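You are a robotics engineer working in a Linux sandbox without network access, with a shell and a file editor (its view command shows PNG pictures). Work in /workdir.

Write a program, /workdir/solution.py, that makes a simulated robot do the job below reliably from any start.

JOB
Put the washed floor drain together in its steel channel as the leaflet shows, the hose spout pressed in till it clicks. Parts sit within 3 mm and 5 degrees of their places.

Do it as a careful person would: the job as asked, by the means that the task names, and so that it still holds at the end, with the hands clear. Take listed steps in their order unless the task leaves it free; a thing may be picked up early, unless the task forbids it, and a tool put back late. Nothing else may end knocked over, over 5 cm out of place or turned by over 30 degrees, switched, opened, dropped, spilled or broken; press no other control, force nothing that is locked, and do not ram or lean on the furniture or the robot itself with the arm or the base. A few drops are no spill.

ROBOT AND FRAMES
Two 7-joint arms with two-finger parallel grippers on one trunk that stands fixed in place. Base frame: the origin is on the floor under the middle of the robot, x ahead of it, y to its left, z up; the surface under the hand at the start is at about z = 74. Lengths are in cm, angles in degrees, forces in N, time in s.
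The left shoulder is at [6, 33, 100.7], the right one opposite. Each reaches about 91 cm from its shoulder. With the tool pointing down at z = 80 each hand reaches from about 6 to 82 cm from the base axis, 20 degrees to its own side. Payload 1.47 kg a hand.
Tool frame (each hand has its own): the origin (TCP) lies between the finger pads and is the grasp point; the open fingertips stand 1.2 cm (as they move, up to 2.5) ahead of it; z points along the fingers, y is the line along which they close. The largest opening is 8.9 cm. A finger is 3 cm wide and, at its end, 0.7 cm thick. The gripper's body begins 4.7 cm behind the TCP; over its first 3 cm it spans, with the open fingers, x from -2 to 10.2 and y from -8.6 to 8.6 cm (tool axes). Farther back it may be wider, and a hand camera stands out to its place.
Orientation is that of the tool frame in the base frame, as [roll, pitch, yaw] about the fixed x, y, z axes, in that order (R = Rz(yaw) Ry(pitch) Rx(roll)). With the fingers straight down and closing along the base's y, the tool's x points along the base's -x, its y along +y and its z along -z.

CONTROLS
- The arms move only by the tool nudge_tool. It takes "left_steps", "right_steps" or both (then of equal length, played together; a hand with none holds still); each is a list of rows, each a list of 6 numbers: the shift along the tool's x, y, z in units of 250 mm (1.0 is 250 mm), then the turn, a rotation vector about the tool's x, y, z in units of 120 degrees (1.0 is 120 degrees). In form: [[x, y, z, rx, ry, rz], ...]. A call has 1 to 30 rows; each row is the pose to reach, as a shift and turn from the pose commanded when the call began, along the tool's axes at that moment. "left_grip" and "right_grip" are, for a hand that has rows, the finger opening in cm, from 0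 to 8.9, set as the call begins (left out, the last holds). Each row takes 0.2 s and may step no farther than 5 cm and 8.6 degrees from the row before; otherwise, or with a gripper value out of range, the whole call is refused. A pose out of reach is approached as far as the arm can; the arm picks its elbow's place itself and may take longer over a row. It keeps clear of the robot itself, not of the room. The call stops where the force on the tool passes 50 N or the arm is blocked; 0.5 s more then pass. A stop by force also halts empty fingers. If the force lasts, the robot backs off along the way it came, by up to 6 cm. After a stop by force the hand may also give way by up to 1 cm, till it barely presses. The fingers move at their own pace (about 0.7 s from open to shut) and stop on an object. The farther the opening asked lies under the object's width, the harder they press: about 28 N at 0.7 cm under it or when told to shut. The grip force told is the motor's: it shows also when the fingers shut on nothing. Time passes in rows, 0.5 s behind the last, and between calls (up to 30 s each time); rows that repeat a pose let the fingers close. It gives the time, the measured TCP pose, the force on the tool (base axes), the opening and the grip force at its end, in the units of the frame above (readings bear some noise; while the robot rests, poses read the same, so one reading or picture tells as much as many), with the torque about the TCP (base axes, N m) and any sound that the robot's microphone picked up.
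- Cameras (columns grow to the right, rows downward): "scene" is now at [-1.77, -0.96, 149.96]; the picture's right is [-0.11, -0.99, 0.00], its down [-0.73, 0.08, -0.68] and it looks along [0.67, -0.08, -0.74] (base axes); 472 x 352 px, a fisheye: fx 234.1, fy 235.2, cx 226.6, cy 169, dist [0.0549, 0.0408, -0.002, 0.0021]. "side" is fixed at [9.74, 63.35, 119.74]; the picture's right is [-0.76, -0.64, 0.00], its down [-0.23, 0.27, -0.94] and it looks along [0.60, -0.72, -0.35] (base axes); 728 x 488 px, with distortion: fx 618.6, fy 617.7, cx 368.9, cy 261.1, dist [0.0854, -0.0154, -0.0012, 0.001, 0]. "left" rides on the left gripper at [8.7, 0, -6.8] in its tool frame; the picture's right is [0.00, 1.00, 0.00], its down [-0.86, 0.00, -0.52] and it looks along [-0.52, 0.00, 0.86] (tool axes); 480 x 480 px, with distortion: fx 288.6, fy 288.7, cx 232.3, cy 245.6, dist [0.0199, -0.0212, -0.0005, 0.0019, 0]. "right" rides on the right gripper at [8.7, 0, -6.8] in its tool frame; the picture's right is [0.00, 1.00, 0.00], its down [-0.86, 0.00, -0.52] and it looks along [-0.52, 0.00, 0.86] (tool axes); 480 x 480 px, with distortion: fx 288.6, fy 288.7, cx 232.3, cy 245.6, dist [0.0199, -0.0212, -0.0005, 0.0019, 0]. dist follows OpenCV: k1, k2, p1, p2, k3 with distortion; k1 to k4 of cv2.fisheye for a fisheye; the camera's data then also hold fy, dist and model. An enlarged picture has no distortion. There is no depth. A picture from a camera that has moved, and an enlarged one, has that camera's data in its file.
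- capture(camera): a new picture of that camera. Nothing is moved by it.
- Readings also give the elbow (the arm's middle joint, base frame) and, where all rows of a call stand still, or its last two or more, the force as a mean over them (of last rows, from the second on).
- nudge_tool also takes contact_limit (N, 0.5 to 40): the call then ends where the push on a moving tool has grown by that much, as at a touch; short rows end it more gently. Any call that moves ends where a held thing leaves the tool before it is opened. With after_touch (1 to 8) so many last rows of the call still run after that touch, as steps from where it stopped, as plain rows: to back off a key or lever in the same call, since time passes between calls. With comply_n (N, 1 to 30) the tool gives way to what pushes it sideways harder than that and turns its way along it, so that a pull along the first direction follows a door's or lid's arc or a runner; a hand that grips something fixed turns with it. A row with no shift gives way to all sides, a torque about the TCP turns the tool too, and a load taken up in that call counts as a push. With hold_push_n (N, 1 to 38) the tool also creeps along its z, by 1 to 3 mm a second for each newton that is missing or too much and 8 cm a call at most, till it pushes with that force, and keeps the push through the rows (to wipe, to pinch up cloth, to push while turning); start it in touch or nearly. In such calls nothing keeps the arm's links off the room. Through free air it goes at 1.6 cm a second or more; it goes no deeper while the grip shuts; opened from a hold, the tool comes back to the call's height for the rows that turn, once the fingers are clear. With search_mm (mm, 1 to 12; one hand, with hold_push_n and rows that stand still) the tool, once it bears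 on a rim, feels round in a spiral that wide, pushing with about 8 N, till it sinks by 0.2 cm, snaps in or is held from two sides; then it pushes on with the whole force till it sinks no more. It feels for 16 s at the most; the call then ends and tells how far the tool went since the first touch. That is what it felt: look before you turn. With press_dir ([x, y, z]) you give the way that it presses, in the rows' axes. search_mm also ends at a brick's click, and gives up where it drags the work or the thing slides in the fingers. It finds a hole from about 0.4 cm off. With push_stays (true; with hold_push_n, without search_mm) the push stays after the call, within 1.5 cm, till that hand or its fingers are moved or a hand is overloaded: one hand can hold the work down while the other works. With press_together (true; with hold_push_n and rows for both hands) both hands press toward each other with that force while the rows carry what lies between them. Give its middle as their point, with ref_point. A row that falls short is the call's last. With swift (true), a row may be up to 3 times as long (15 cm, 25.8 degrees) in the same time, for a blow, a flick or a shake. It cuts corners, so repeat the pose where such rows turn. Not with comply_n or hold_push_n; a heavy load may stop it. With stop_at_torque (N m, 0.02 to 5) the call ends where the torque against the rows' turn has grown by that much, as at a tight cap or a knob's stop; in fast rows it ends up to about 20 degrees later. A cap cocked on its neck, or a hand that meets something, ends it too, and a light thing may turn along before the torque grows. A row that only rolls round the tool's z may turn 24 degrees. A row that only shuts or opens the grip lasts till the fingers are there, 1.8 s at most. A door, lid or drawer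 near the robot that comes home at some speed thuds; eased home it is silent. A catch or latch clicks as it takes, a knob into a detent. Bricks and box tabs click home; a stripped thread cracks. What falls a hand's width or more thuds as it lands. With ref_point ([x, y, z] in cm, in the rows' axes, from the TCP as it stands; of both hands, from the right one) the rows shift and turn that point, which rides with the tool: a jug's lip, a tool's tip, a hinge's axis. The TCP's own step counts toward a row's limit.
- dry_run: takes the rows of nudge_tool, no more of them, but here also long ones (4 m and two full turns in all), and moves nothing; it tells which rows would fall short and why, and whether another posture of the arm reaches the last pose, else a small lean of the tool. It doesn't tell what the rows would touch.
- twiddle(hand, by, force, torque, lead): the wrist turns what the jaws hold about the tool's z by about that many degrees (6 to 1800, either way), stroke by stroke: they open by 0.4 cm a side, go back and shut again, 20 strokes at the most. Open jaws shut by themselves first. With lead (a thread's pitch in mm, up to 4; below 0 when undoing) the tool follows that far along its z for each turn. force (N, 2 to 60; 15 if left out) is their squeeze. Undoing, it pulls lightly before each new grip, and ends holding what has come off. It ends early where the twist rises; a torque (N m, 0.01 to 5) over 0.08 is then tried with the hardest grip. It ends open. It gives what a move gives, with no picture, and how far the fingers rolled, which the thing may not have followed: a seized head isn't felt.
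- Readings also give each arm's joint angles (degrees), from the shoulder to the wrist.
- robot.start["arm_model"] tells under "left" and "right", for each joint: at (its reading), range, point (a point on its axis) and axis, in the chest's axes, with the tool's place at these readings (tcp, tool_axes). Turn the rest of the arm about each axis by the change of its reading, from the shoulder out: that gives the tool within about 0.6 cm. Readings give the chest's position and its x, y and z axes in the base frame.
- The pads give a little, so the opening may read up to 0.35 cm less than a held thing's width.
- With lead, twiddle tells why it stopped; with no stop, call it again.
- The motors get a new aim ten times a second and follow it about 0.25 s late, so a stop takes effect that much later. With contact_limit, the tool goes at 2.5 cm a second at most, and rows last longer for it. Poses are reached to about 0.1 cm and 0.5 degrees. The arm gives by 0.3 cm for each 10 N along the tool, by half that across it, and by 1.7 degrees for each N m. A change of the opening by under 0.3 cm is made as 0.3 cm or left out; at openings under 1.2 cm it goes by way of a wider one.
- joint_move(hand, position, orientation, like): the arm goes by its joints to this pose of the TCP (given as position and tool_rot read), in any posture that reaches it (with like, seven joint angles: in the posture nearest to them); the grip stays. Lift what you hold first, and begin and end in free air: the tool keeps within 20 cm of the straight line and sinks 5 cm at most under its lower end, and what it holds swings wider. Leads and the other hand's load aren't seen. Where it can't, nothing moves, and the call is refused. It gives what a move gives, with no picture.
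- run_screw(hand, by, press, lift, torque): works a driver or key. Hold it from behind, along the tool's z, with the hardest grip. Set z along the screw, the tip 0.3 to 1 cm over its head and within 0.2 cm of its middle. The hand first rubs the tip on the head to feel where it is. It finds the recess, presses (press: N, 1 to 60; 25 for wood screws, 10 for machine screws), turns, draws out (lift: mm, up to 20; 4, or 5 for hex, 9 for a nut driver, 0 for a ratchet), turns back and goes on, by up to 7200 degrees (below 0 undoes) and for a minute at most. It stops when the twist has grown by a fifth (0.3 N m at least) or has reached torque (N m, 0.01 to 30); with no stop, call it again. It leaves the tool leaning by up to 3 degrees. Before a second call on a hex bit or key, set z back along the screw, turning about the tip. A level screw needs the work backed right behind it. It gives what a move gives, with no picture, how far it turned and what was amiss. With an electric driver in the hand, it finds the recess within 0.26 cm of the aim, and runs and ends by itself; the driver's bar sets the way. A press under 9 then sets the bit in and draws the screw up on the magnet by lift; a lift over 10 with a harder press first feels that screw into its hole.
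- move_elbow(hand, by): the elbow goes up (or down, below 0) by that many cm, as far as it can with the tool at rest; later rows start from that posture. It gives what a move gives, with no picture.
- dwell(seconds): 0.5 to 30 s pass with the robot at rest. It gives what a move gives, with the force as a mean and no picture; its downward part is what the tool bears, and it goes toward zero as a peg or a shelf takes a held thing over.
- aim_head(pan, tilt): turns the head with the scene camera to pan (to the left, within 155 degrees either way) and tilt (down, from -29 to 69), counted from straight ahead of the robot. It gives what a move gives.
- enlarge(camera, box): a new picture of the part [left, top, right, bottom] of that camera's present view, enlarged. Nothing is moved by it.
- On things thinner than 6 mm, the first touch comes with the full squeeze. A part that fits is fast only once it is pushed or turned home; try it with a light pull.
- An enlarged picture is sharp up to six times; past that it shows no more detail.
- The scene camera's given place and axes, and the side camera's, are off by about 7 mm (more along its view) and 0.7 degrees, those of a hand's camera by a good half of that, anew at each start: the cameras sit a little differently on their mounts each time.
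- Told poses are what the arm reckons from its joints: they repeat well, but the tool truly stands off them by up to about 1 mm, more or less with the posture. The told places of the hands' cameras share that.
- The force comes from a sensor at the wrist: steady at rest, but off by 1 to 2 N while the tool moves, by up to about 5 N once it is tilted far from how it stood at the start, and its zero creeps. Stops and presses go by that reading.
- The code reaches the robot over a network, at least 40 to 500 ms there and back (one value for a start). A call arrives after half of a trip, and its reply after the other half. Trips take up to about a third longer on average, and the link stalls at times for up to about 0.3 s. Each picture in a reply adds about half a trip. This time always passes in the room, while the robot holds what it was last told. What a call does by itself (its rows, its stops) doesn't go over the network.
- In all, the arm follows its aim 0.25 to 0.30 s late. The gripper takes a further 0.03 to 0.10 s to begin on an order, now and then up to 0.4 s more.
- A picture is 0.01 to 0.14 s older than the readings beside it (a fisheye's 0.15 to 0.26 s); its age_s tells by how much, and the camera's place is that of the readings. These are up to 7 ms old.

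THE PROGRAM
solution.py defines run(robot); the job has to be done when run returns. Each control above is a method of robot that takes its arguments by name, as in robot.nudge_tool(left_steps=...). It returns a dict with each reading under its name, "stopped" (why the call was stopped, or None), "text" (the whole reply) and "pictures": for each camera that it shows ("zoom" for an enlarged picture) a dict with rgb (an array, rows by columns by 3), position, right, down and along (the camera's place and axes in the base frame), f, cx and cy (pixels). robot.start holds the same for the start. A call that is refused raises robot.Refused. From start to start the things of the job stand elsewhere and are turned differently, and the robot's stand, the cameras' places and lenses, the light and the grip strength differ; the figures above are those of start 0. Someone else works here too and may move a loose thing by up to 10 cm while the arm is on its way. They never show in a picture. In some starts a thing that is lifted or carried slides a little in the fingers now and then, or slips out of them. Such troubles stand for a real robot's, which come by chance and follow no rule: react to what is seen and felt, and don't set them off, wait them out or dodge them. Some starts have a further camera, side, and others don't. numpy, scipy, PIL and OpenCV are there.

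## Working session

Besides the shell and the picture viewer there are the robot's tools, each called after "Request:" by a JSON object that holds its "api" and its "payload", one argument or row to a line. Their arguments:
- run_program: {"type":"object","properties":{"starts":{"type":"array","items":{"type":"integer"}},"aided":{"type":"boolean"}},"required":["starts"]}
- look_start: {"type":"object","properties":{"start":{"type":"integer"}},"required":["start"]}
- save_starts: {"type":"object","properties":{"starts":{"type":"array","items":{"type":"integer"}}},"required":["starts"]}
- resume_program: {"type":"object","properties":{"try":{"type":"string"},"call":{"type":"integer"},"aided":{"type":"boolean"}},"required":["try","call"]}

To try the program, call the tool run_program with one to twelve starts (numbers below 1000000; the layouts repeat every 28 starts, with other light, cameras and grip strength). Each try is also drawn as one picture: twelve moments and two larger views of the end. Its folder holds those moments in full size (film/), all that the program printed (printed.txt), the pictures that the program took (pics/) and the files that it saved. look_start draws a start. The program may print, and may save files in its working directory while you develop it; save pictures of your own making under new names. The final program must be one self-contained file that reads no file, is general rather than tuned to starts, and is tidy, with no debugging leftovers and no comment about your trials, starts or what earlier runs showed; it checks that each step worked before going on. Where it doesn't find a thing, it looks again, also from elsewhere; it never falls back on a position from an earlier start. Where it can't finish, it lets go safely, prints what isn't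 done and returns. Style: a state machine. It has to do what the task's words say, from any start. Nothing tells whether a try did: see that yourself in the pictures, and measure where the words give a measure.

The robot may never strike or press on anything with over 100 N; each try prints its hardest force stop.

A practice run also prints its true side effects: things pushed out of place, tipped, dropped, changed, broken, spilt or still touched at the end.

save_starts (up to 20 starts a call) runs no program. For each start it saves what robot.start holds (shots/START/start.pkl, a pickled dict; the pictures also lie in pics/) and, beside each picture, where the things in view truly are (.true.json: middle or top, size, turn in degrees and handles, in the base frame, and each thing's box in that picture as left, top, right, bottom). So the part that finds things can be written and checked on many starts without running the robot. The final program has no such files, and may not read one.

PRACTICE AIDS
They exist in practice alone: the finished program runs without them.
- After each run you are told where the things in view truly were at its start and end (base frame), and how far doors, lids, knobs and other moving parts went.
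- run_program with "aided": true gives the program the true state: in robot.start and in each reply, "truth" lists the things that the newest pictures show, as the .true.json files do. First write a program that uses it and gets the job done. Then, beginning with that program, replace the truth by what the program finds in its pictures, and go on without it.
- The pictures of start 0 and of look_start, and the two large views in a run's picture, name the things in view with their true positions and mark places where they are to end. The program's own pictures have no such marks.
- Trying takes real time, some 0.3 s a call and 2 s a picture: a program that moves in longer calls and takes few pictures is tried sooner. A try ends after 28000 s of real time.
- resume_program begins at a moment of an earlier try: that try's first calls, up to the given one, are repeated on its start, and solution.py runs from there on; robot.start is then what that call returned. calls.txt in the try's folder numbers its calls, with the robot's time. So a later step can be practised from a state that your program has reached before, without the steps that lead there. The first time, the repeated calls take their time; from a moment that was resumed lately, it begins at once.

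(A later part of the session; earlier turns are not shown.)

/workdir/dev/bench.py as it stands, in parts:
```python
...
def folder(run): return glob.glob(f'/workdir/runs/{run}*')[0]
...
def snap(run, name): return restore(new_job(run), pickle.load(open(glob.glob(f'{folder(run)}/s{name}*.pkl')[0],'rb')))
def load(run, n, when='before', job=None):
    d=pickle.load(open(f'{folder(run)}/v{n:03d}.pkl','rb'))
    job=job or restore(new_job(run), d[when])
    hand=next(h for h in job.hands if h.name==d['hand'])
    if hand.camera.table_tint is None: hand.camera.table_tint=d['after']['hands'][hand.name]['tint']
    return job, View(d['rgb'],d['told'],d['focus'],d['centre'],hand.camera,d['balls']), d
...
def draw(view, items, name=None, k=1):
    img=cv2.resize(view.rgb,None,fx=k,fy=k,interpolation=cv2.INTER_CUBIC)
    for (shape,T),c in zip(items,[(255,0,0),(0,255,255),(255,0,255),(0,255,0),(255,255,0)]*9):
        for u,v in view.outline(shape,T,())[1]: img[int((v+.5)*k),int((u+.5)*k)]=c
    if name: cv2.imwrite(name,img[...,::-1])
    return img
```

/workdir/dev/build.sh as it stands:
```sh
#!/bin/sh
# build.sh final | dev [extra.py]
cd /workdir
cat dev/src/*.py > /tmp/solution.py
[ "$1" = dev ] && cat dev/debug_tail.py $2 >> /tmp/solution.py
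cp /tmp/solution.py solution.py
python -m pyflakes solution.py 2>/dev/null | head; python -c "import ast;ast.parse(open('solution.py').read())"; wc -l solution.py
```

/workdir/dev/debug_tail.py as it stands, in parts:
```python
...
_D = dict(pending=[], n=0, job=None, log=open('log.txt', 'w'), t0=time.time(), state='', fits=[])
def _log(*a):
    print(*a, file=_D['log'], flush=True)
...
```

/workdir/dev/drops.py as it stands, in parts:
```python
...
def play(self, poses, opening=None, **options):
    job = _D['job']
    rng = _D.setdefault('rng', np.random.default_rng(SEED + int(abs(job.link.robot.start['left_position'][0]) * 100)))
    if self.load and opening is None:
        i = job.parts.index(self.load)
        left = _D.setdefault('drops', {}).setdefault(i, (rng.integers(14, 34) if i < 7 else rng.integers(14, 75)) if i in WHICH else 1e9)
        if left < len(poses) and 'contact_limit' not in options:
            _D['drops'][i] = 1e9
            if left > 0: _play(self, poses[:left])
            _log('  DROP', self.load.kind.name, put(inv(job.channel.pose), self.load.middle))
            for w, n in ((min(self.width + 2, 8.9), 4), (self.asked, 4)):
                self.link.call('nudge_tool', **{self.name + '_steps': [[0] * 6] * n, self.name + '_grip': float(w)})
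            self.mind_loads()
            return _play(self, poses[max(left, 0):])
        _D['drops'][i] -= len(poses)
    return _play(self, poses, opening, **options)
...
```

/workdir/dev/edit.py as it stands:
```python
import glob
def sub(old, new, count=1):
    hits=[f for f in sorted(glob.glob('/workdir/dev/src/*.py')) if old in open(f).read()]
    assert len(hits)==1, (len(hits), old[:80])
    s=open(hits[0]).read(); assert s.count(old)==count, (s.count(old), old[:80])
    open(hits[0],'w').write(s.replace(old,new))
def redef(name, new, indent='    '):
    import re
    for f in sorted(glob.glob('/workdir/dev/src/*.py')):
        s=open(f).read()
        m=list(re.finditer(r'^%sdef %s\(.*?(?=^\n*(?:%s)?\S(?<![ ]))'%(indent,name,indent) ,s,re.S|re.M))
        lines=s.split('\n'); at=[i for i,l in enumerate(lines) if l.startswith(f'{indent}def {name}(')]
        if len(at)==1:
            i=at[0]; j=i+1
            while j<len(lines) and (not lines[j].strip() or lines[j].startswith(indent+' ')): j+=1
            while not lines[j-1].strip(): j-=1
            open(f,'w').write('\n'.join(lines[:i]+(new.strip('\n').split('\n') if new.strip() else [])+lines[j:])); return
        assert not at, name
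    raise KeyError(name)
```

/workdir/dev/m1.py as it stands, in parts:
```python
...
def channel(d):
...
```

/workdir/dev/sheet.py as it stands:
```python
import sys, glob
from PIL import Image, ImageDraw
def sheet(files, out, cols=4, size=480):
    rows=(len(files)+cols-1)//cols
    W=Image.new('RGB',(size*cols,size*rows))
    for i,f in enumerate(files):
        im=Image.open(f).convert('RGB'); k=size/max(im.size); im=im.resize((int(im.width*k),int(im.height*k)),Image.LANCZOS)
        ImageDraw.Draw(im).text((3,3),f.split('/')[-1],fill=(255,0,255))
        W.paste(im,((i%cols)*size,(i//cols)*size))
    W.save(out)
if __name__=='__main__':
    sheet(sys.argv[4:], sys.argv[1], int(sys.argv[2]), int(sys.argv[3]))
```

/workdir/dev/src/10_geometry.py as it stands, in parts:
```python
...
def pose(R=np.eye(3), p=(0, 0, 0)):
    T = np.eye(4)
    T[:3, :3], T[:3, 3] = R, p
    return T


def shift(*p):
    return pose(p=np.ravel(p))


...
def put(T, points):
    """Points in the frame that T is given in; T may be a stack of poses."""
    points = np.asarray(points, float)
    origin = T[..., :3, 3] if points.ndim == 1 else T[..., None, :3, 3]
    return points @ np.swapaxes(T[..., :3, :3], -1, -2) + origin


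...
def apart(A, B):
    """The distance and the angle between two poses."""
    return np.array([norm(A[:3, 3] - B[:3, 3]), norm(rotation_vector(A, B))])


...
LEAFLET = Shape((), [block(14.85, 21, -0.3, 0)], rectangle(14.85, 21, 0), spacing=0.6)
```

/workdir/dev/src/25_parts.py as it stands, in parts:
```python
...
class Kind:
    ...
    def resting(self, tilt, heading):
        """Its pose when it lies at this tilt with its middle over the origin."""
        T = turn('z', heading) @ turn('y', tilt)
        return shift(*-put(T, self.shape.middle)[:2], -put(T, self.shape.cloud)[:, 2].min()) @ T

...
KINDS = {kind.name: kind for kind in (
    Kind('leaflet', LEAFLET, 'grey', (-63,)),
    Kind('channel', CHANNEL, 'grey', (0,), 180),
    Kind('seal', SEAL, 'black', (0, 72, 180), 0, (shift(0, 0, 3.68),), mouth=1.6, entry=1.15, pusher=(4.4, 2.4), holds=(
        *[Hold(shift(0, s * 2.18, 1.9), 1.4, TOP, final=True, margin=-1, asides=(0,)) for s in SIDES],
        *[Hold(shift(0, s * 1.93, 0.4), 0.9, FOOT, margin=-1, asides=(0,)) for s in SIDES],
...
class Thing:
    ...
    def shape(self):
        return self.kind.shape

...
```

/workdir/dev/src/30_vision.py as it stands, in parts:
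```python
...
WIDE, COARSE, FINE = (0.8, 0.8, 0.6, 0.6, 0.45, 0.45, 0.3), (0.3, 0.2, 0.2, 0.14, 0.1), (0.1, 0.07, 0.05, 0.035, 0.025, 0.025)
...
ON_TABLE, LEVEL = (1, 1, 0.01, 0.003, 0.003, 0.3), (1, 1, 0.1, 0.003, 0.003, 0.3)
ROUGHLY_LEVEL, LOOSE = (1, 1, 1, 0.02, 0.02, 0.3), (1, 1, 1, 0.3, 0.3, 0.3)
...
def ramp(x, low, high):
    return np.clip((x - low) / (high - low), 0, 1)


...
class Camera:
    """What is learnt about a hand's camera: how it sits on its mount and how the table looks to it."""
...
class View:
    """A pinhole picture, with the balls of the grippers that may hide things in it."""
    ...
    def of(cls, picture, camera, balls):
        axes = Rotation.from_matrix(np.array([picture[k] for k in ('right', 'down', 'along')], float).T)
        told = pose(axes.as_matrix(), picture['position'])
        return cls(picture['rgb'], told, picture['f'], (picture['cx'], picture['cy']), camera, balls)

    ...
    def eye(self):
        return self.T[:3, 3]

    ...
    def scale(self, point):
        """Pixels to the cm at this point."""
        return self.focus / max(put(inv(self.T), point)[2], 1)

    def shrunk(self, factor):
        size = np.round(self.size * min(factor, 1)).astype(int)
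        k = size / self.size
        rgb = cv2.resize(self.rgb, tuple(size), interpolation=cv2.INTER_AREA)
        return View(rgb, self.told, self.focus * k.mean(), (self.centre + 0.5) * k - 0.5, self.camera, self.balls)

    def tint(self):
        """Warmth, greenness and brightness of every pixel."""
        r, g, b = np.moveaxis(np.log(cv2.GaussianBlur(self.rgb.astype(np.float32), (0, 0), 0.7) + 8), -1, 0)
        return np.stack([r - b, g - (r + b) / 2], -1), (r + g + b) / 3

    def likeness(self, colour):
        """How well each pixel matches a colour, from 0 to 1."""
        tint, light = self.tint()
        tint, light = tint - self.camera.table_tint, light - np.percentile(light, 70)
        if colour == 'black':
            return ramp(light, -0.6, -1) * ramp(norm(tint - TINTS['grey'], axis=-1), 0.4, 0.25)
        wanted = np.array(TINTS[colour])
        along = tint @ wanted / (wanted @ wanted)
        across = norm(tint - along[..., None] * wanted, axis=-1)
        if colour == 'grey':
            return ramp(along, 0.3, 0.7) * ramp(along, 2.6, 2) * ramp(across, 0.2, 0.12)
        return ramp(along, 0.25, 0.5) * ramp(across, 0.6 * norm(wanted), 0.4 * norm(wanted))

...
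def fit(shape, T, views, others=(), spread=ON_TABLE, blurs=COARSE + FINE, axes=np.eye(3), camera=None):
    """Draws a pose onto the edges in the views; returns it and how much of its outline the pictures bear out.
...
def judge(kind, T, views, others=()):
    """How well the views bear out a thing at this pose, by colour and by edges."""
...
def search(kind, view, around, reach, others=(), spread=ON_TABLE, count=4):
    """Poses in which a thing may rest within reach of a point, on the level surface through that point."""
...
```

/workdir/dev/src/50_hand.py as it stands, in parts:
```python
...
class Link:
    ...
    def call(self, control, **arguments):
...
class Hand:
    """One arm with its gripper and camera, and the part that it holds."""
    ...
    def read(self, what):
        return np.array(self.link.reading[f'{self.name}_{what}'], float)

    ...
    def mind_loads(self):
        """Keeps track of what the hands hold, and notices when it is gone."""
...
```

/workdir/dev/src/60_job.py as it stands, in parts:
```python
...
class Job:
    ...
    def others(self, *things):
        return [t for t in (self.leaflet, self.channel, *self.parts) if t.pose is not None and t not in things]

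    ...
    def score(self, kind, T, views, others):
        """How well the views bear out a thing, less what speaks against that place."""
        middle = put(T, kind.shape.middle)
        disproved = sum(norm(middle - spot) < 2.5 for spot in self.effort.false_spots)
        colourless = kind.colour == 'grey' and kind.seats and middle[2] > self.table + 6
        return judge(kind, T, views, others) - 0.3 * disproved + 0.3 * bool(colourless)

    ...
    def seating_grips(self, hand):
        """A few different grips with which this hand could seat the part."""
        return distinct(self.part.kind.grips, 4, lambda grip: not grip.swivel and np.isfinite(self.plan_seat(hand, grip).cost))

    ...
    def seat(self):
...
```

```bash
cd /workdir
cat > dev/drops2.py <<'EOF'
# dev only: lets each part fall once over the channel
MAX_TROUBLES, MAX_REAL = 24, 4800
_play = Hand.play
def play(self, poses, opening=None, **options):
    job = _D['job']
    rng = _D.setdefault('rng', np.random.default_rng(SEED + int(abs(job.link.robot.start['left_position'][0]) * 100)))
    if self.load and opening is None and _D['state'] == 'seat' and 'contact_limit' not in options:
        i = job.parts.index(self.load)
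        u = _D.setdefault('drops', {}).setdefault(i, rng.uniform() if i in WHICH else None)
        at = np.array([put(inv(job.channel.pose) @ T @ inv(self.grip.pose), self.load.shape.middle) for T in poses])
        far = norm(at[:, :2] - self.load.seat[:2, 3], axis=1)
        inside = np.flatnonzero((np.abs(at[:, 0]) < 15) & (np.abs(at[:, 1]) < 6.5) & (far < (0.6 if u is None or u < 0.3 else 0.6 + (u - 0.3) * 12)))
        if u is not None and len(inside):
            _D['drops'][i] = None
            _play(self, poses[:inside[0] + 1])
            _log('  DROP', self.load.kind.name, put(inv(job.channel.pose), self.load.middle))
            for w, n in ((min(self.width + 2, 8.9), 4), (self.asked, 4)):
                self.link.call('nudge_tool', **{self.name + '_steps': [[0] * 6] * n, self.name + '_grip': float(w)})
            self.mind_loads()
            return _play(self, poses[inside[0]:])
    return _play(self, poses, opening, **options)
Hand.play = play
SEED, WHICH = 0, range(8)
EOF
dev/build.sh dev dev/drops2.py
```

```text
2034 solution.py
```

Request:
{"api": "run_program", "payload": {
  "starts": [12,13,37,38],
  "aided": true
}}

```text
start 12: the program ran to its end; ended at 2702 s after 1400 calls; force stops 0; side effects: fd comb1 is still touched; picture: runs/024_start12/film.png
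truly, at the start (base frame, cm): drain channel middle [62.5, -4.7, 79.3], turned 152.0 degrees; drain seal middle [57.0, 16.8, 75.2], turned 0.0 degrees; odour trap middle [76.1, 15.1, 76.7], turned 48.0 degrees; dip tube middle [62.9, 34.2, 76.4], turned -172.0 degrees; hair basket middle [66.8, 12.8, 75.4], turned 78.0 degrees; hair comb middle [62.5, -47.2, 75.1], turned 16.0 degrees; hair comb middle [69.3, -24.3, 75.1], turned 21.0 degrees; drain grate middle [86.0, -44.7, 75.0], turned -69.0 degrees; hose spout middle [68.5, -37.6, 75.8], turned -176.0 degrees
truly, at the end (base frame, cm): drain channel middle [62.5, -4.7, 79.3], turned 152.0 degrees; drain seal middle [62.5, -4.7, 78.9], turned -68.0 degrees; odour trap middle [62.5, -4.7, 78.3], turned 94.0 degrees; dip tube middle [62.6, -4.7, 79.4], turned -164.0 degrees; hair basket middle [62.6, -4.7, 82.4], turned -179.0 degrees; hair comb middle [54.5, -0.5, 84.0], turned 152.0 degrees; hair comb middle [55.2, -0.8, 86.5], turned 152.0 degrees; drain grate middle [86.0, -44.7, 75.0], turned -69.0 degrees; hose spout middle [68.5, -37.6, 75.8], turned -176.0 degrees; floor drain leaflet middle [92.5, -1.9, 87.3], turned -92.0 degrees
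PICK: the seal has slipped out of the fingers
SEAT: the seal has slipped out of the fingers
The seal sits within 0.4 mm and 0.4 degrees of its place.
SEAT: the odour trap has slipped out of the fingers
The odour trap sits within 0.2 mm and 0.1 degrees of its place.
SEAT: the dip tube has slipped out of the fingers
The dip tube sits within 0.5 mm and 0.3 degrees of its place.
SEAT: the hair basket has slipped out of the fingers
The hair basket sits within 0.8 mm and 0.4 degrees of its place.
SEAT: the hair comb has slipped out of the fingers
PLAN: there is no way to take the hair comb
PLAN: there is no way to take the hair comb
SEAT: the hair comb does not go in
SEAT: the hair comb does not go in
SEAT: the hair comb does not go in
SEAT: the hair comb does not go in
SEAT: the hair comb does not go in
SEAT: the hair comb does not go in
SEAT: the hair comb does not go in
SEAT: the hair comb does not go in
SEAT: the hair comb does not go in
SEAT: the hair comb does not go in
SEAT: the hair comb does not go in
SEAT: the hair comb does not go in
SEAT: the hair comb does not go in
SEAT: the hair comb does not go in
SEAT: the hair comb does not go in
SEAT: the hair comb does not go in
^^^^^^
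SystemError: dev abort: the hair comb does not go in

real 3883 s, calls 1400, pictures 411

start 13: the program ran to its end; ended at 2655 s after 1068 calls; force stops 0; side effects: none; picture: runs/024_start13/film.png
truly, at the start (base frame, cm): drain channel middle [52.7, -2.9, 79.3], turned 142.0 degrees; drain seal middle [79.7, 1.7, 75.2], turned 137.0 degrees; odour trap middle [73.7, 14.3, 76.7], turned -47.0 degrees; dip tube middle [80.8, 29.4, 76.4], turned -48.0 degrees; hair basket middle [62.6, 16.8, 75.4], turned -22.0 degrees; hair comb middle [66.0, -24.0, 75.1], turned 171.0 degrees; hair comb middle [74.8, -39.8, 75.1], turned 176.0 degrees; drain grate middle [88.3, -36.5, 75.0], turned -81.0 degrees; hose spout middle [69.2, -37.1, 75.8], turned -58.0 degrees
truly, at the end (base frame, cm): drain channel middle [52.7, -2.9, 79.3], turned 142.0 degrees; drain seal middle [52.8, -3.0, 78.9], turned 97.0 degrees; odour trap middle [52.8, -3.0, 78.4], turned -56.0 degrees; dip tube middle [52.9, -3.0, 79.4], turned 120.0 degrees; hair basket middle [52.9, -3.0, 82.5], turned 92.0 degrees; hair comb middle [59.7, -8.3, 82.6], turned 142.0 degrees; hair comb middle [45.6, 2.6, 84.0], turned -38.0 degrees; drain grate middle [88.3, -36.5, 75.0], turned -81.0 degrees; hose spout middle [68.8, -37.3, 75.8], turned -104.0 degrees
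SEAT: the seal has slipped out of the fingers
The seal sits within 0.6 mm and 1.2 degrees of its place.
SEAT: the odour trap has slipped out of the fingers
The odour trap sits within 0.7 mm and 0.5 degrees of its place.
SEAT: the dip tube has slipped out of the fingers
The dip tube sits within 1.4 mm and 0.5 degrees of its place.
SEAT: the hair basket has slipped out of the fingers
The hair basket sits within 1.5 mm and 0.6 degrees of its place.
SEAT: the hair comb has slipped out of the fingers
The hair comb sits within 0.6 mm and 0.4 degrees of its place.
SEAT: the hair comb has slipped out of the fingers
PLAN: there is no way to take the hair comb
PLAN: there is no way to take the hair comb
PLAN: there is no way to take the hair comb
PLAN: there is no way to take the hair comb
PLAN: there is no way to take the hair comb
PLAN: there is no way to take the hair comb
PLAN: there is no way to take the hair comb
PLAN: there is no way to take the hair comb
PLAN: there is no way to take the hair comb
PLAN: there is no way to take the hair comb
PLAN: there is no way to take the hair comb
PLAN: there is no way to take the hair comb
PLAN: there is no way to take the hair comb
PLAN: there is no way to take the hair comb
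PLAN: there is no way to take the hair comb
PLAN: there is no way to take the hair comb
PLAN: there is no way to take the hair comb
PLAN: there is no way to take the hair comb
stemError: dev abort: there is no way to take the hair comb

real 3050 s, calls 1068, pictures 317

start 37: the program ran to its end; ended at 1841 s after 578 calls; force stops 0; side effects: none; picture: runs/024_start37/film.png
truly, at the start (base frame, cm): drain channel middle [53.1, 15.9, 79.3], turned -95.0 degrees; drain seal middle [65.0, 47.9, 75.2], turned 133.0 degrees; odour trap middle [73.6, 20.8, 76.7], turned -75.0 degrees; dip tube middle [60.5, 38.7, 76.4], turned 13.0 degrees; hair basket middle [72.0, 12.1, 75.4], turned 136.0 degrees; hair comb middle [66.2, -5.2, 75.1], turned -110.0 degrees; hair comb middle [64.0, -19.6, 75.1], turned -10.0 degrees; drain grate middle [82.7, -18.1, 75.0], turned -84.0 degrees; hose spout middle [54.4, -20.2, 75.8], turned 99.0 degrees
truly, at the end (base frame, cm): drain channel middle [49.7, 16.3, 79.3], turned -94.0 degrees; drain seal middle [49.8, 16.2, 78.9], turned 28.0 degrees; odour trap middle [56.5, 9.1, 76.4], turned -10.0 degrees; dip tube middle [60.5, 38.7, 76.4], turned 13.0 degrees; hair basket middle [72.0, 12.1, 75.4], turned 136.0 degrees; hair comb middle [66.2, -5.2, 75.1], turned -110.0 degrees; hair comb middle [64.0, -19.6, 75.1], turned -10.0 degrees; drain grate middle [82.7, -18.1, 75.0], turned -84.0 degrees; hose spout middle [54.4, -20.2, 75.8], turned 99.0 degrees; floor drain leaflet middle [90.3, 29.1, 87.3], turned -87.0 degrees
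SEAT: the seal has slipped out of the fingers
The seal sits within 0.7 mm and 0.2 degrees of its place.
SEAT: the odour trap has slipped out of the fingers
PLAN: there is no way to take the odour trap
PLAN: there is no way to take the odour trap
PLAN: there is no way to take the odour trap
PLAN: there is no way to take the odour trap
PLAN: there is no way to take the odour trap
PLAN: there is no way to take the odour trap
PLAN: there is no way to take the odour trap
PLAN: there is no way to take the odour trap
PLAN: there is no way to take the odour trap
PLAN: there is no way to take the odour trap
PLAN: there is no way to take the odour trap
PLAN: there is no way to take the odour trap
PLAN: there is no way to take the odour trap
PLAN: there is no way to take the odour trap
PLAN: there is no way to take the odour trap
PLAN: there is no way to take the odour trap
PLAN: there is no way to take the odour trap
PLAN: there is no way to take the odour trap
PLAN: there is no way to take the odour trap
PLAN: there is no way to take the odour trap
PLAN: there is no way to take the odour trap
PLAN: there is no way to take the odour trap
temError: dev abort: there is no way to take the odour trap

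real 2171 s, calls 578, pictures 176

start 38: the program ran to its end; ended at 2401 s after 851 calls; force stops 0; side effects: none; picture: runs/024_start38/film.png
truly, at the start (base frame, cm): drain channel middle [49.3, 10.6, 79.3], turned 6.0 degrees; drain seal middle [70.1, 3.2, 75.2], turned -93.0 degrees; odour trap middle [70.6, 19.5, 76.7], turned 72.0 degrees; dip tube middle [55.6, 35.8, 76.4], turned 155.0 degrees; hair basket middle [50.6, 25.1, 75.4], turned 153.0 degrees; hair comb middle [60.9, -8.0, 75.1], turned -6.0 degrees; hair comb middle [47.9, -20.9, 75.1], turned -32.0 degrees; drain grate middle [85.5, -23.8, 75.0], turned 2.0 degrees; hose spout middle [71.6, -10.0, 75.8], turned 22.0 degrees
truly, at the end (base frame, cm): drain channel middle [49.3, 10.6, 79.3], turned 6.0 degrees; drain seal middle [49.3, 10.6, 78.9], turned -113.0 degrees; odour trap middle [49.3, 10.6, 78.4], turned 35.0 degrees; dip tube middle [49.4, 10.6, 79.4], turned 154.0 degrees; hair basket middle [49.4, 10.6, 82.5], turned 80.0 degrees; hair comb middle [40.6, 9.8, 82.6], turned 6.0 degrees; hair comb middle [58.1, 11.5, 82.6], turned 6.0 degrees; drain grate middle [49.4, 10.7, 85.0], turned 6.0 degrees; hose spout middle [49.4, 10.7, 87.7], turned 140.0 degrees
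The seal sits within 0.6 mm and 0.7 degrees of its place.
SEAT: the odour trap has slipped out of the fingers
The odour trap sits within 1.0 mm and 0.6 degrees of its place.
SEAT: the dip tube has slipped out of the fingers
PICK: the dip tube is not where it was
The dip tube sits within 1.0 mm and 0.5 degrees of its place.
SEAT: the hair basket has slipped out of the fingers
PICK: the hair basket is not where it was
The hair basket sits within 1.3 mm and 0.5 degrees of its place.
SEAT: the hair comb has slipped out of the fingers
The hair comb sits within 1.0 mm and 0.8 degrees of its place.
SEAT: the hair comb has slipped out of the fingers
The hair comb sits within 0.9 mm and 1.1 degrees of its place.
SEAT: the grate has slipped out of the fingers
The grate sits within 1.2 mm and 0.6 degrees of its place.
SEAT: the hose spout has slipped out of the fingers
PLAN: there is no way to take the hose spout
PLAN: there is no way to take the hose spout
PLAN: there is no way to take the hose spout
PLAN: there is no way to take the hose spout
PLAN: there is no way to take the hose spout
PLAN: there is no way to take the hose spout
PLAN: there is no way to take the hose spout
PLAN: there is no way to take the hose spout
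The hose spout sits within 0.2 mm and 0.1 degrees of its place.
The drain is put together.
real 2632 s, calls 851, pictures 247
```

```bash
cd /workdir; for s in 12 13; do awk '/DROP hair comb/{n++} n>='$([ $s = 12 ] && echo 1 || echo 2) runs/024_start$s/log.txt | grep -v "^  c" | cut -c1-220 | head -14; echo; done;  awk '/DROP odour/{n++} n>=1' runs/024_start37/log.txt | grep -v "^  c" | cut -c1-40,100-260 | head -30; echo; awk '/DROP hose/{n++} n>=1' runs/024_start38/log.txt | grep -v "^  c" | grep -A1 "^PLAN\|^MAKE\|DROP" | cut -c1-200 | head -50
```

```text
  DROP hair comb [ 8.12  0.49 17.67]
  TROUBLE the hair comb has slipped out of the fingers
RECOVER hair comb real 977 call 416
    v124 0.31 0.50 J1.16 J1.81 0.50  | hannel e[ 0.11 -0.07  0.04] tilt 0/0
    v125 0.27 0.26 0.41 J1.02 J1.24 J1.63 0.41 0.49  | hannel e[ 0.09 -0.03 -0.01] tilt 0/0
FIND hair comb real 988 call 421
SEARCH hair comb real 988 call 421
    v126   | hannel e[ 0.09 -0.03 -0.01] tilt 0/0
SEARCH hair comb real 995 call 423
    v127 J1.82 J1.75 J1.46 J1.60 J1.32 J1.24 J1.28 J1.24 J1.16 J1.14 J1.04 J0.79 J0.66 J1.04  | hannel e[ 0.09 -0.03 -0.01] tilt 0/0 | r comb e[-0.16  0.33 -0.56] tilt 44/46
FIND hair comb real 1013 call 426
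    v128 0.64 0.37 0.38 0.24 0.35 0.64 J2.31 J1.96 J1.64 J1.42 J1.85 J2.31  | hannel e[ 0.09 -0.03 -0.01] tilt 0/0 | r comb e[ 0.04  0.1  -0.31] tilt 45/46
    v129 0.55 0.55 0.42 0.38 J2.19 J2.19 J1.96 J2.03  | hannel e[ 0.09 -0.03 -0.01] tilt 0/0 | r comb e[ 0.02 -0.05 -0.06] tilt 44/46
PLAN hair comb real 1035 call 431

  DROP hair comb [ 8.45 -0.07 13.98]
  TROUBLE the hair comb has slipped out of the fingers
RECOVER hair comb real 1583 call 625
    v186 0.25 0.22 0.47 J1.07 J0.87 J1.65 0.48  | hannel e[ 0.15 -0.05  0.03] tilt 0/0
    v187 0.35 0.54 J1.09 J1.92 0.54 0.54  | hannel e[ 0.12 -0.1  -0.04] tilt 0/0
FIND hair comb real 1597 call 631
SEARCH hair comb real 1597 call 631
    v188   | hannel e[ 0.12 -0.1  -0.04] tilt 0/0
SEARCH hair comb real 1608 call 634
    v189 0.72 0.54 0.39 0.40 0.35 J2.01 J1.99 J2.09 J1.80 J1.76 J1.64 J1.21 J1.32 J1.42  | hannel e[ 0.12 -0.1  -0.04] tilt 0/0 | r comb e[ 0.06  0.07 -0.29] tilt 65/48
FIND hair comb real 1636 call 638
    v190 0.62 0.55 0.46 0.20 0.31 0.45 J2.27 J2.25 J1.61 J1.20 J0.84 J1.98  | hannel e[ 0.12 -0.1  -0.04] tilt 0/0 | r comb e[-0.01 -0.03 -0.15] tilt 50/48
    v191 0.55 0.47 0.56 0.28 J2.27 J2.08 J2.26 J1.26  | hannel e[ 0.12 -0.1  -0.04] tilt 0/0 | r comb e[ 0.06 -0.06 -0.05] tilt 51/48
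PLAN hair comb real 1662 call 643

  DROP odour trap [ 0.63 -6.45 16.6 ]
  TROUBLE the odour trap has slipped out
RECOVER odour trap real 485 call 186
    v50 0.21 0.50 J1.02 J2.05 0.50  | ha
    v51 0.50 0.34 0.50 J2.17 J1.78 J2.17
FIND odour trap real 495 call 191
SEARCH odour trap real 495 call 191
    v52 0.17 0.57 0.20 0.18 0.57 0.19 J00.01] tilt 0/0 | r trap e[ 0.02  0.03 -0.03] tilt 81/82
FIND odour trap real 503 call 194
    v53 J1.24 J0.72 0.22 0.16 0.43 0.42 0.01  0.03 -0.01] tilt 0/0 | r trap e[ 0.01  0.01 -0.03] tilt 81/82
    v54 0.51 0.17 0.14 J1.48 J0.83 J0.86.01  0.03 -0.01] tilt 0/0 | r trap e[-0.    0.01 -0.04] tilt 81/82
PLAN odour trap real 522 call 198
MAKE_ROOM odour trap real 532 call 198
    v55 0.35 0.22 J1.67 J0.73 0.36  | ha0.04] tilt 81/82
    v56 0.33 0.50 0.20 J1.55 J2.12 J1.11.    0.01 -0.04] tilt 81/82
    v57 0.53 0.58 0.58 J2.38 J2.43 J2.42 e[-0.    0.01 -0.04] tilt 81/82
FIND odour trap real 569 call 212
    v58 0.15 0.50 0.16 J1.00 J1.97 J1.310.01 -0.03] tilt 81/82
    v59 0.53 0.15 0.12 J2.13 J1.04 J0.770.01 -0.08] tilt 81/82
PLAN odour trap real 580 call 217
  TROUBLE there is no way to take the od
RECOVER odour trap real 587 call 217
    v60 0.51 0.51 0.51 J2.13 J2.13 J2.12.02 -0.01 -0.08] tilt 81/82
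    v61 0.62 0.62 0.62 J2.44 J2.44 J2.44 e[-0.02 -0.01 -0.08] tilt 81/82
FIND odour trap real 602 call 222
    v62 0.17 0.51 0.16 J1.03 J2.01 J1.310.02 -0.03] tilt 81/82
    v63 0.53 0.15 0.11 J2.14 J1.08 J0.810.01 -0.08] tilt 81/82
PLAN odour trap real 613 call 228
  TROUBLE there is no way to take the od
RECOVER odour trap real 621 call 228

  DROP hose spout [-4.46 -3.24 18.73]
  TROUBLE the hose spout has slipped out of the fingers
--
PLAN hose spout real 1999 call 646
  TROUBLE there is no way to take the hose spout
--
PLAN hose spout real 2033 call 657
  TROUBLE there is no way to take the hose spout
--
PLAN hose spout real 2124 call 678
  TROUBLE there is no way to take the hose spout
--
PLAN hose spout real 2163 call 692
  TROUBLE there is no way to take the hose spout
--
PLAN hose spout real 2199 call 705
  TROUBLE there is no way to take the hose spout
--
PLAN hose spout real 2291 call 731
  TROUBLE there is no way to take the hose spout
--
PLAN hose spout real 2328 call 744
  TROUBLE there is no way to take the hose spout
--
PLAN hose spout real 2362 call 757
  TROUBLE there is no way to take the hose spout
--
PLAN hose spout real 2429 call 782
  -> PICK right cost 5.55 grip [0.68 0.   0.87] lean 135 w 4.2
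```

```bash
cd /workdir; n=$(awk '/DROP hose/{n++} n>=1' runs/024_start38/log.txt | grep -B1 -m1 "^PLAN" | grep -o "v[0-9]*" | head -1); echo $n; python dev/sheet.py /tmp/s.png 3 420 runs/024_start12/v12[89].jpg runs/024_start13/v191.jpg runs/024_start37/v05[49].jpg runs/024_start38/$n.jpg; awk '/DROP hose/{n++} n>=1' runs/024_start38/log.txt | grep -B1 "^PLAN" | grep -o "| *spout.*"
```

```text
v188
|  spout e[-11.26  36.21   8.31] tilt 75/103
|  spout e[-11.57  35.97   8.56] tilt 67/103
|  spout e[-0.02  0.03 -0.03] tilt 104/103
|  spout e[-0.05  0.06 -0.05] tilt 104/103
|  spout e[-0.04  0.04 -0.01] tilt 104/103
|  spout e[-0.03  0.04 -0.03] tilt 104/103
|  spout e[-0.04  0.03 -0.02] tilt 104/103
|  spout e[-0.02  0.04 -0.01] tilt 104/103
|  spout e[-0.04  0.05 -0.03] tilt 104/103
```

View /tmp/s.png

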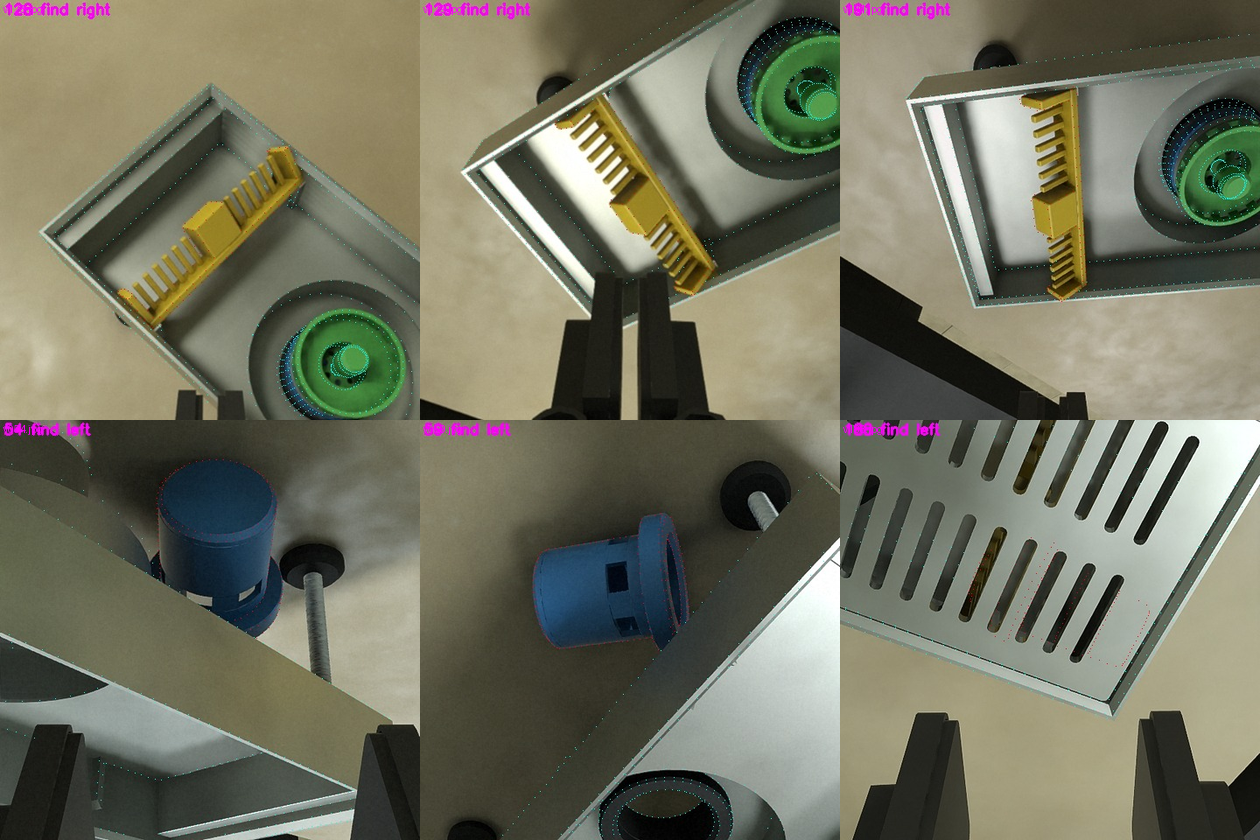

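```bash
cd /workdir; cat > /tmp/t.py <<'EOF'
exec(open('/workdir/dev/bench.py').read())
for name in ('678_plan','782_plan'):
    job=snap('024_start38',name); p=job.part
    print(p.middle, p.pose[:3,2], 'channel frame',put(inv(job.channel.pose),p.middle), [(t.kind.name,t.middle) for t in job.others(*job.drain)])
    picks=list(job.picks(p.kind.grips)); print(len(picks),[(m.hand.name,round(m.cost,1),m.grip.width) for m in picks][:8])
    print([len(job.seating_grips(h)) for h in job.hands])
EOF
python /tmp/t.py | sed 's/np.float64//g'; awk '/DROP hose/{n++} n>=1' runs/024_start38/log.txt | grep "^[A-Z]" | cut -d' ' -f1 | tr '\n' ' '
```

```text
[ 49.08 -24.17  75.77] [-0.42 -0.87 -0.24] channel frame [ -3.85 -34.72   1.78] [('leaflet', array([40.88, -5.87, 87.3 ])), ('hose spout', array([ 49.08, -24.17,  75.77]))]
0 []
[0, 0]
[ 49.06 -24.15  75.77] [-0.43 -0.87 -0.24] channel frame [ -3.77 -34.69   1.73] [('leaflet', array([86.43,  9.37, 87.3 ])), ('hose spout', array([ 49.06, -24.15,  75.77]))]
194 [('right', (2.2), 4.2), ('right', (1.6), 4.2), ('right', (1.0), 4.2), ('right', (0.2), 4.2), ('left', (0.3), 4.2), ('right', (0.1), 4.2), ('left', (0.5), 4.2), ('right', (0.4), 4.2)]
[3, 3]
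RECOVER FIND SEARCH SEARCH FIND PLAN RECOVER FIND PLAN RECOVER TAKE_STOCK FIND PLAN RECOVER FIND PLAN RECOVER FIND PLAN RECOVER TAKE_STOCK FIND PLAN RECOVER FIND PLAN RECOVER FIND PLAN RECOVER TAKE_STOCK FIND PLAN PICK INSPECT HAND_OVER INSPECT SEAT CHECK PRESS CHECK NEXT_PART FINISH 
```

```bash
cd /workdir; cat > /tmp/t.py <<'EOF'
exec(open('/workdir/dev/bench.py').read())
import os
for run in sys.argv[1:]:
    log=open(folder(run)+'/log.txt').read().split('\n'); state=None; vs=[]
    for l in log:
        if l[:1].isupper(): state=l.split()[0]
        if l.startswith('    v') and state in('SURVEY','TAKE_STOCK'): vs.append(int(l.split()[0][1:]))
    true=pickle.load(open(sorted(glob.glob(folder(run)+'/s*_next_part.pkl'))[0],'rb'))['things'][0][1]
    for a,b in list(zip(vs[::2],vs[1::2]))[:7]:
        job,va,d=load(run,a); _,vb,_=load(run,b,job=job); k=KINDS['leaflet']; out=[]
        for t in [job.leaflet]+[p for p in job.parts if not p.done]: t.pose=None
        others=job.others()
        for view in (va,vb):
            for T in search(k,view,np.array([62,view.eye[1],job.table]),45,others,ON_TABLE if job.calibrated else ROUGHLY_LEVEL):
                out.append((round(float(job.score(k,T,[va,vb],others)),2),round(float(apart(T,true)[0]),1),[round(float(fit(LEAFLET,T,[v],others,LOOSE,FINE)[1]),2) for v in (va,vb)]))
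        print(run,a,d['state'],sorted(out)[::-1][:4],flush=True)
EOF
(python /tmp/t.py 024_start38 022_start8 022_start9 018_start1 > /tmp/a.txt & python /tmp/t.py 024_start12 022_start10 022_start11 018_start4 > /tmp/b.txt; wait); cat /tmp/a.txt /tmp/b.txt
```

```text
024_start38 0 survey [(1.31, 0.5, [0.65, 0.6]), (0.86, 40.8, [0.37, 0.0]), (0.64, 12.5, [0.06, 0.43])]
024_start38 68 take_stock [(1.03, 0.5, [0.56, 0.5]), (0.71, 34.4, [0.0, 0.31]), (0.13, 71.6, [0.0, 0.17])]
024_start38 70 take_stock [(1.25, 0.1, [0.76, 0.77]), (1.24, 0.1, [0.77, 0.77]), (0.97, 61.5, [0.19, 0.73]), (0.82, 74.4, [0.68, 0.67])]
024_start38 195 take_stock [(1.4, 48.0, [0.0, 0.77]), (1.34, 56.7, [0.0, 0.77])]
024_start38 209 take_stock [(1.1, 84.9, [0.67, 0.0]), (1.04, 72.9, [0.0, 0.55]), (0.77, 12.7, [0.0, 0.47])]
024_start38 211 take_stock [(1.04, 80.1, [0.77, 0.68]), (1.0, 74.6, [0.72, 0.65])]
024_start38 225 take_stock [(1.46, 0.0, [0.76, 0.77]), (0.61, 12.9, [0.46, 0.01])]
024_start12 0 survey [(1.2, 0.6, [0.48, 0.7]), (1.15, 0.6, [0.67, 0.58])]
024_start12 136 take_stock [(0.95, 70.4, [0.7, 0.0]), (0.83, 0.1, [0.77, 0.77]), (0.82, 0.1, [0.77, 0.77]), (0.7, 42.2, [0.0, 0.26])]
024_start12 138 take_stock [(1.11, 63.5, [0.71, 0.71]), (0.85, 0.1, [0.76, 0.76]), (0.75, 77.0, [0.65, 0.74]), (0.0, 16.0, [0.0, 0.0])]
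022_start10 0 survey [(1.3, 0.6, [0.61, 0.77]), (0.89, 41.0, [0.38, 0.0]), (0.67, 12.0, [0.03, 0.4])]
022_start11 0 survey [(1.29, 0.7, [0.77, 0.69]), (1.17, 0.9, [0.51, 0.77]), (0.84, 34.5, [0.38, 0.27]), (0.67, 36.3, [0.21, 0.54])]
022_start11 12 take_stock [(1.41, 0.1, [0.77, 0.77]), (0.86, 57.8, [0.0, 0.32]), (0.61, 66.0, [0.0, 0.41])]
022_start11 84 take_stock [(1.07, 0.1, [0.77, 0.77]), (1.06, 0.2, [0.77, 0.77]), (0.9, 30.7, [0.39, 0.39]), (0.85, 32.6, [0.25, 0.3])]
018_start4 0 survey [(1.31, 0.9, [0.77, 0.55]), (1.24, 0.4, [0.58, 0.76]), (0.72, 36.5, [0.03, 0.18])]
018_start4 12 take_stock [(1.01, 61.1, [0.51, 0.0]), (0.85, 0.1, [0.77, 0.76]), (0.84, 0.2, [0.77, 0.76]), (0.8, 73.6, [0.0, 0.66])]Traceback (most recent call last):
  File "/tmp/t.py", line 15, in <module>
    out.append((round(float(job.score(k,T,[va,vb],others)),2),round(float(apart(T,true)[0]),1),[round(float(fit(LEAFLET,T,[v],others,LOOSE,FINE)[1]),2) for v in (va,vb)]))
                                                                          ~~~~~^^^^^^^^
  File "<string>", line 68, in apart
TypeError: 'NoneType' object is not subscriptable
```

```bash
cd /workdir; cat > /tmp/t.py <<'EOF'
import pickle,cv2,numpy as np,glob
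ims=[]
for s in (0,3,8,9,12,13):
    st=pickle.load(open(f'shots/{s}/start.pkl','rb')); ims.append(st['pictures']['scene']['rgb']); print(s,st['head pan, tilt'])
cv2.imwrite('/tmp/s.png',np.vstack([np.hstack(ims[:3]),np.hstack(ims[3:])])[...,::-1])
L=pickle.load(open('runs/006_start8/log.pkl','rb')); e=L[-1]; print({k:(v if k not in('rgb','truth') else '') for k,v in e.items()} if 'rgb' in e else e.keys())
EOF
python /tmp/t.py 2>&1 | cut -c1-700
```

```text
0 [-6.5, 47.5]
3 [11.5, 39.7]
8 [9.2, 56.5]
9 [-7.0, 59.3]
12 [-15.5, 61.2]
13 [-14.5, 54.2]
dict_keys(['tag', 'hand', 'pic', 'state', 'truth'])
```

View /tmp/s.png

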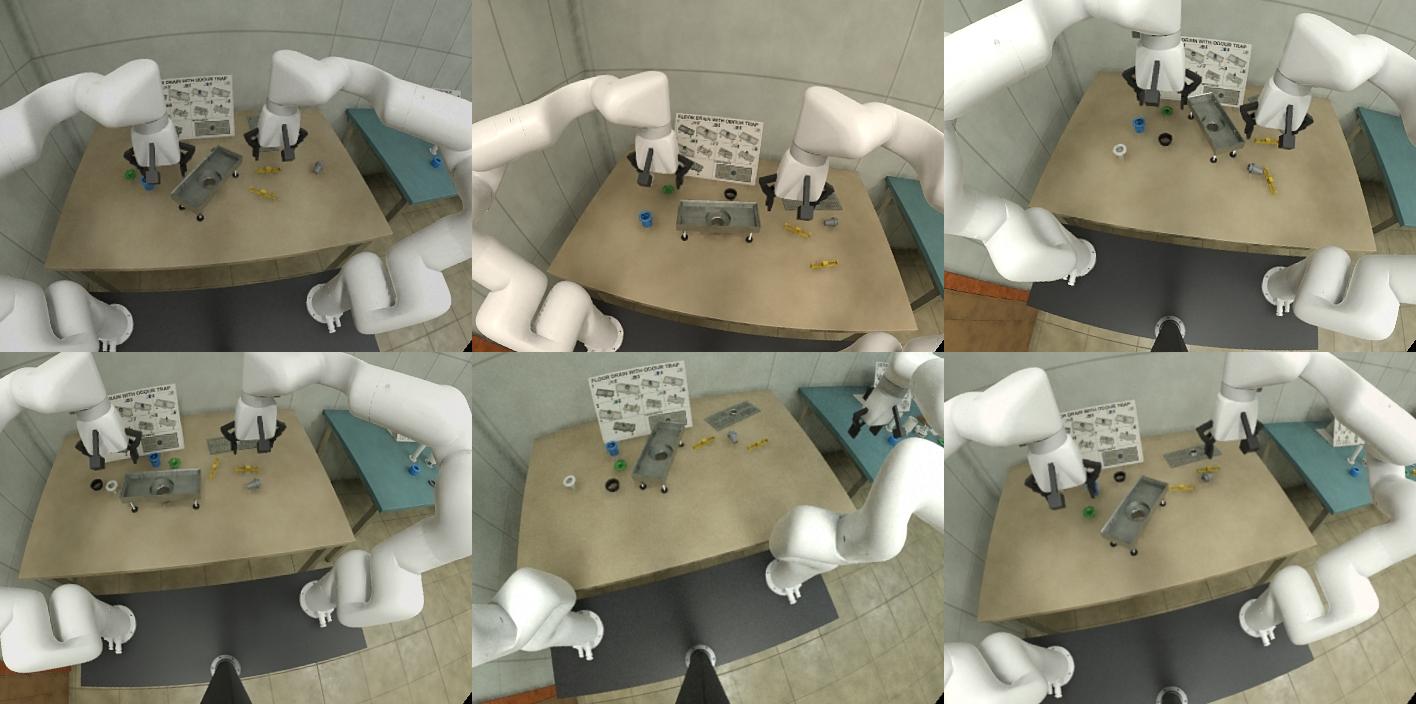

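```bash
cd /workdir; cat > /tmp/t.py <<'EOF'
exec(open('/workdir/dev/bench.py').read())
tiles=[]
for run,n in (('022_start8',0),('022_start8',1),('024_start38',196),('024_start12',136),('018_start4',12),('022_start11',84)):
    job,view,d=load(run,n); s=view.shrunk(2/view.scale(np.array([62,view.eye[1],74])))
    light=s.tint()[1]; b=lambda x:cv2.GaussianBlur(x,(0,0),2.5)
    busy=b(np.abs(light-cv2.medianBlur(light,5)))
    print(s.size,np.percentile(busy,[30,50,70,80,90,95]).round(3).tolist())
    tiles.append(np.vstack([cv2.resize(view.rgb,(230,230),interpolation=3),cv2.resize(np.dstack([np.clip(busy/0.04,0,1)*255]*3).astype(np.uint8),(230,230))]))
cv2.imwrite('/tmp/s.png',np.hstack(tiles)[...,::-1])
EOF
python /tmp/t.py
```

```text
[168 168] [0.004, 0.007, 0.018, 0.03, 0.049, 0.066]
[168 168] [0.003, 0.007, 0.017, 0.027, 0.043, 0.064]
[155 155] [0.003, 0.005, 0.014, 0.024, 0.046, 0.062]
[163 163] [0.003, 0.006, 0.015, 0.024, 0.041, 0.065]
[158 158] [0.003, 0.005, 0.011, 0.021, 0.038, 0.06]
[169 169] [0.002, 0.005, 0.015, 0.025, 0.041, 0.058]
```

View /tmp/s.png

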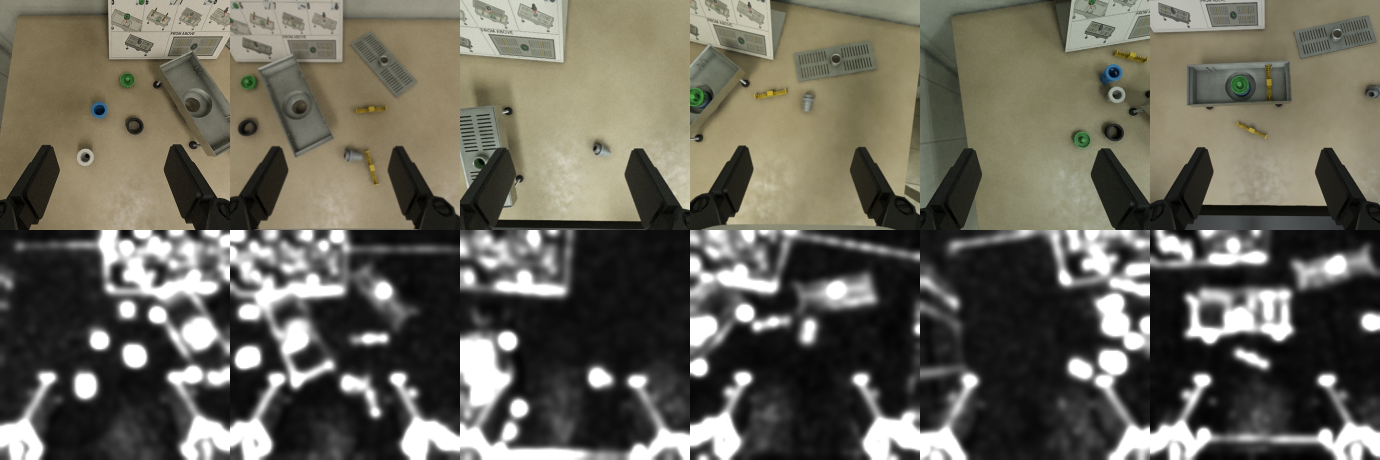

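```bash
cd /workdir; cat > /tmp/e.py <<'EOF'
exec(open('dev/edit.py').read())
sub("Kind('leaflet', LEAFLET, 'grey', (-63,))","Kind('leaflet', LEAFLET, 'printed', (-63,))")
sub('''        tint, light = self.tint()
        tint, light = tint - self''','''        tint, light = self.tint()
        if colour == 'printed':
            return ramp(cv2.GaussianBlur(np.abs(light - cv2.medianBlur(light, 5)), (0, 0), 2.5), 0.008, 0.025)
        tint, light = tint - self''')
EOF
python /tmp/e.py; cat > /tmp/t.py <<'EOF'
exec(open('/workdir/dev/bench.py').read())
tiles=[]; k=KINDS['leaflet']
for f in sorted(glob.glob('/workdir/runs/006_start*/log.pkl')):
    L=pickle.load(open(f,'rb')); e=L[-1]; t0=time.time()
    view=View.of(e['pic'],Camera(),np.zeros((0,4)))
    tr=[t for x in L for t in x['truth'] if 'leaf' in t['name']]
    P=shift(tr[0]['centre'][0]-9.65+6.7,tr[0]['centre'][1],74)@k.resting(-63,tr[0]['yaw']+90) if tr else np.eye(4)
    poses=search(k,view,np.array([75,0,74.]),45,(),ROUGHLY_LEVEL)
    r=sorted([(judge(k,T,[view]),i) for i,T in enumerate(poses)])[::-1]
    print(f.split('/')[-2],view.focus.__round__(),[(round(float(s),2),apart(poses[i],P).round(1).tolist(),round(float(fit(LEAFLET,poses[i],[view],(),LOOSE,FINE)[1]),2)) for s,i in r],'%.0fs'%(time.time()-t0))
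    tiles.append(cv2.resize(draw(view,[(LEAFLET,poses[r[0][1]])] if r else []),(330,250)))
tiles=tiles[:8]
cv2.imwrite('/tmp/s.png',np.vstack([np.hstack(tiles[:4]),np.hstack(tiles[4:])])[...,::-1])
EOF
python /tmp/t.py
```

```text
006_start1 380 [(1.71, [13.9, 179.1], 0.64), (1.3, [41.1, 177.2], 0.52)] 1s
006_start10 380 [(1.86, [16.1, 178.0], 0.75)] 0s
006_start12 380 [(1.9, [23.5, 179.9], 0.72), (1.26, [40.5, 175.7], 0.44)] 1s
006_start13 380 [(1.83, [140.2, 179.0], 0.7), (1.37, [121.2, 178.4], 0.51)] 1s
006_start2 380 [(2.02, [128.4, 61.4], 0.76), (1.77, [98.4, 105.9], 0.77), (1.27, [135.9, 174.8], 0.43)] 1s
006_start3 380 [(2.09, [1.0, 2.0], 0.74), (1.37, [41.0, 177.0], 0.57)] 1s
006_start4 380 [(1.92, [16.4, 179.7], 0.72)] 0s
006_start5 380 [(2.11, [43.7, 177.9], 0.74), (1.89, [2.7, 2.1], 0.65)] 1s
006_start6 380 [(1.88, [137.8, 179.4], 0.72)] 0s
006_start7 380 [(1.41, [12.1, 179.6], 0.46)] 0s
006_start8 380 [(1.85, [18.2, 179.1], 0.72)] 0s
006_start9 380 [(1.33, [139.3, 141.2], 0.37)] 0s
```

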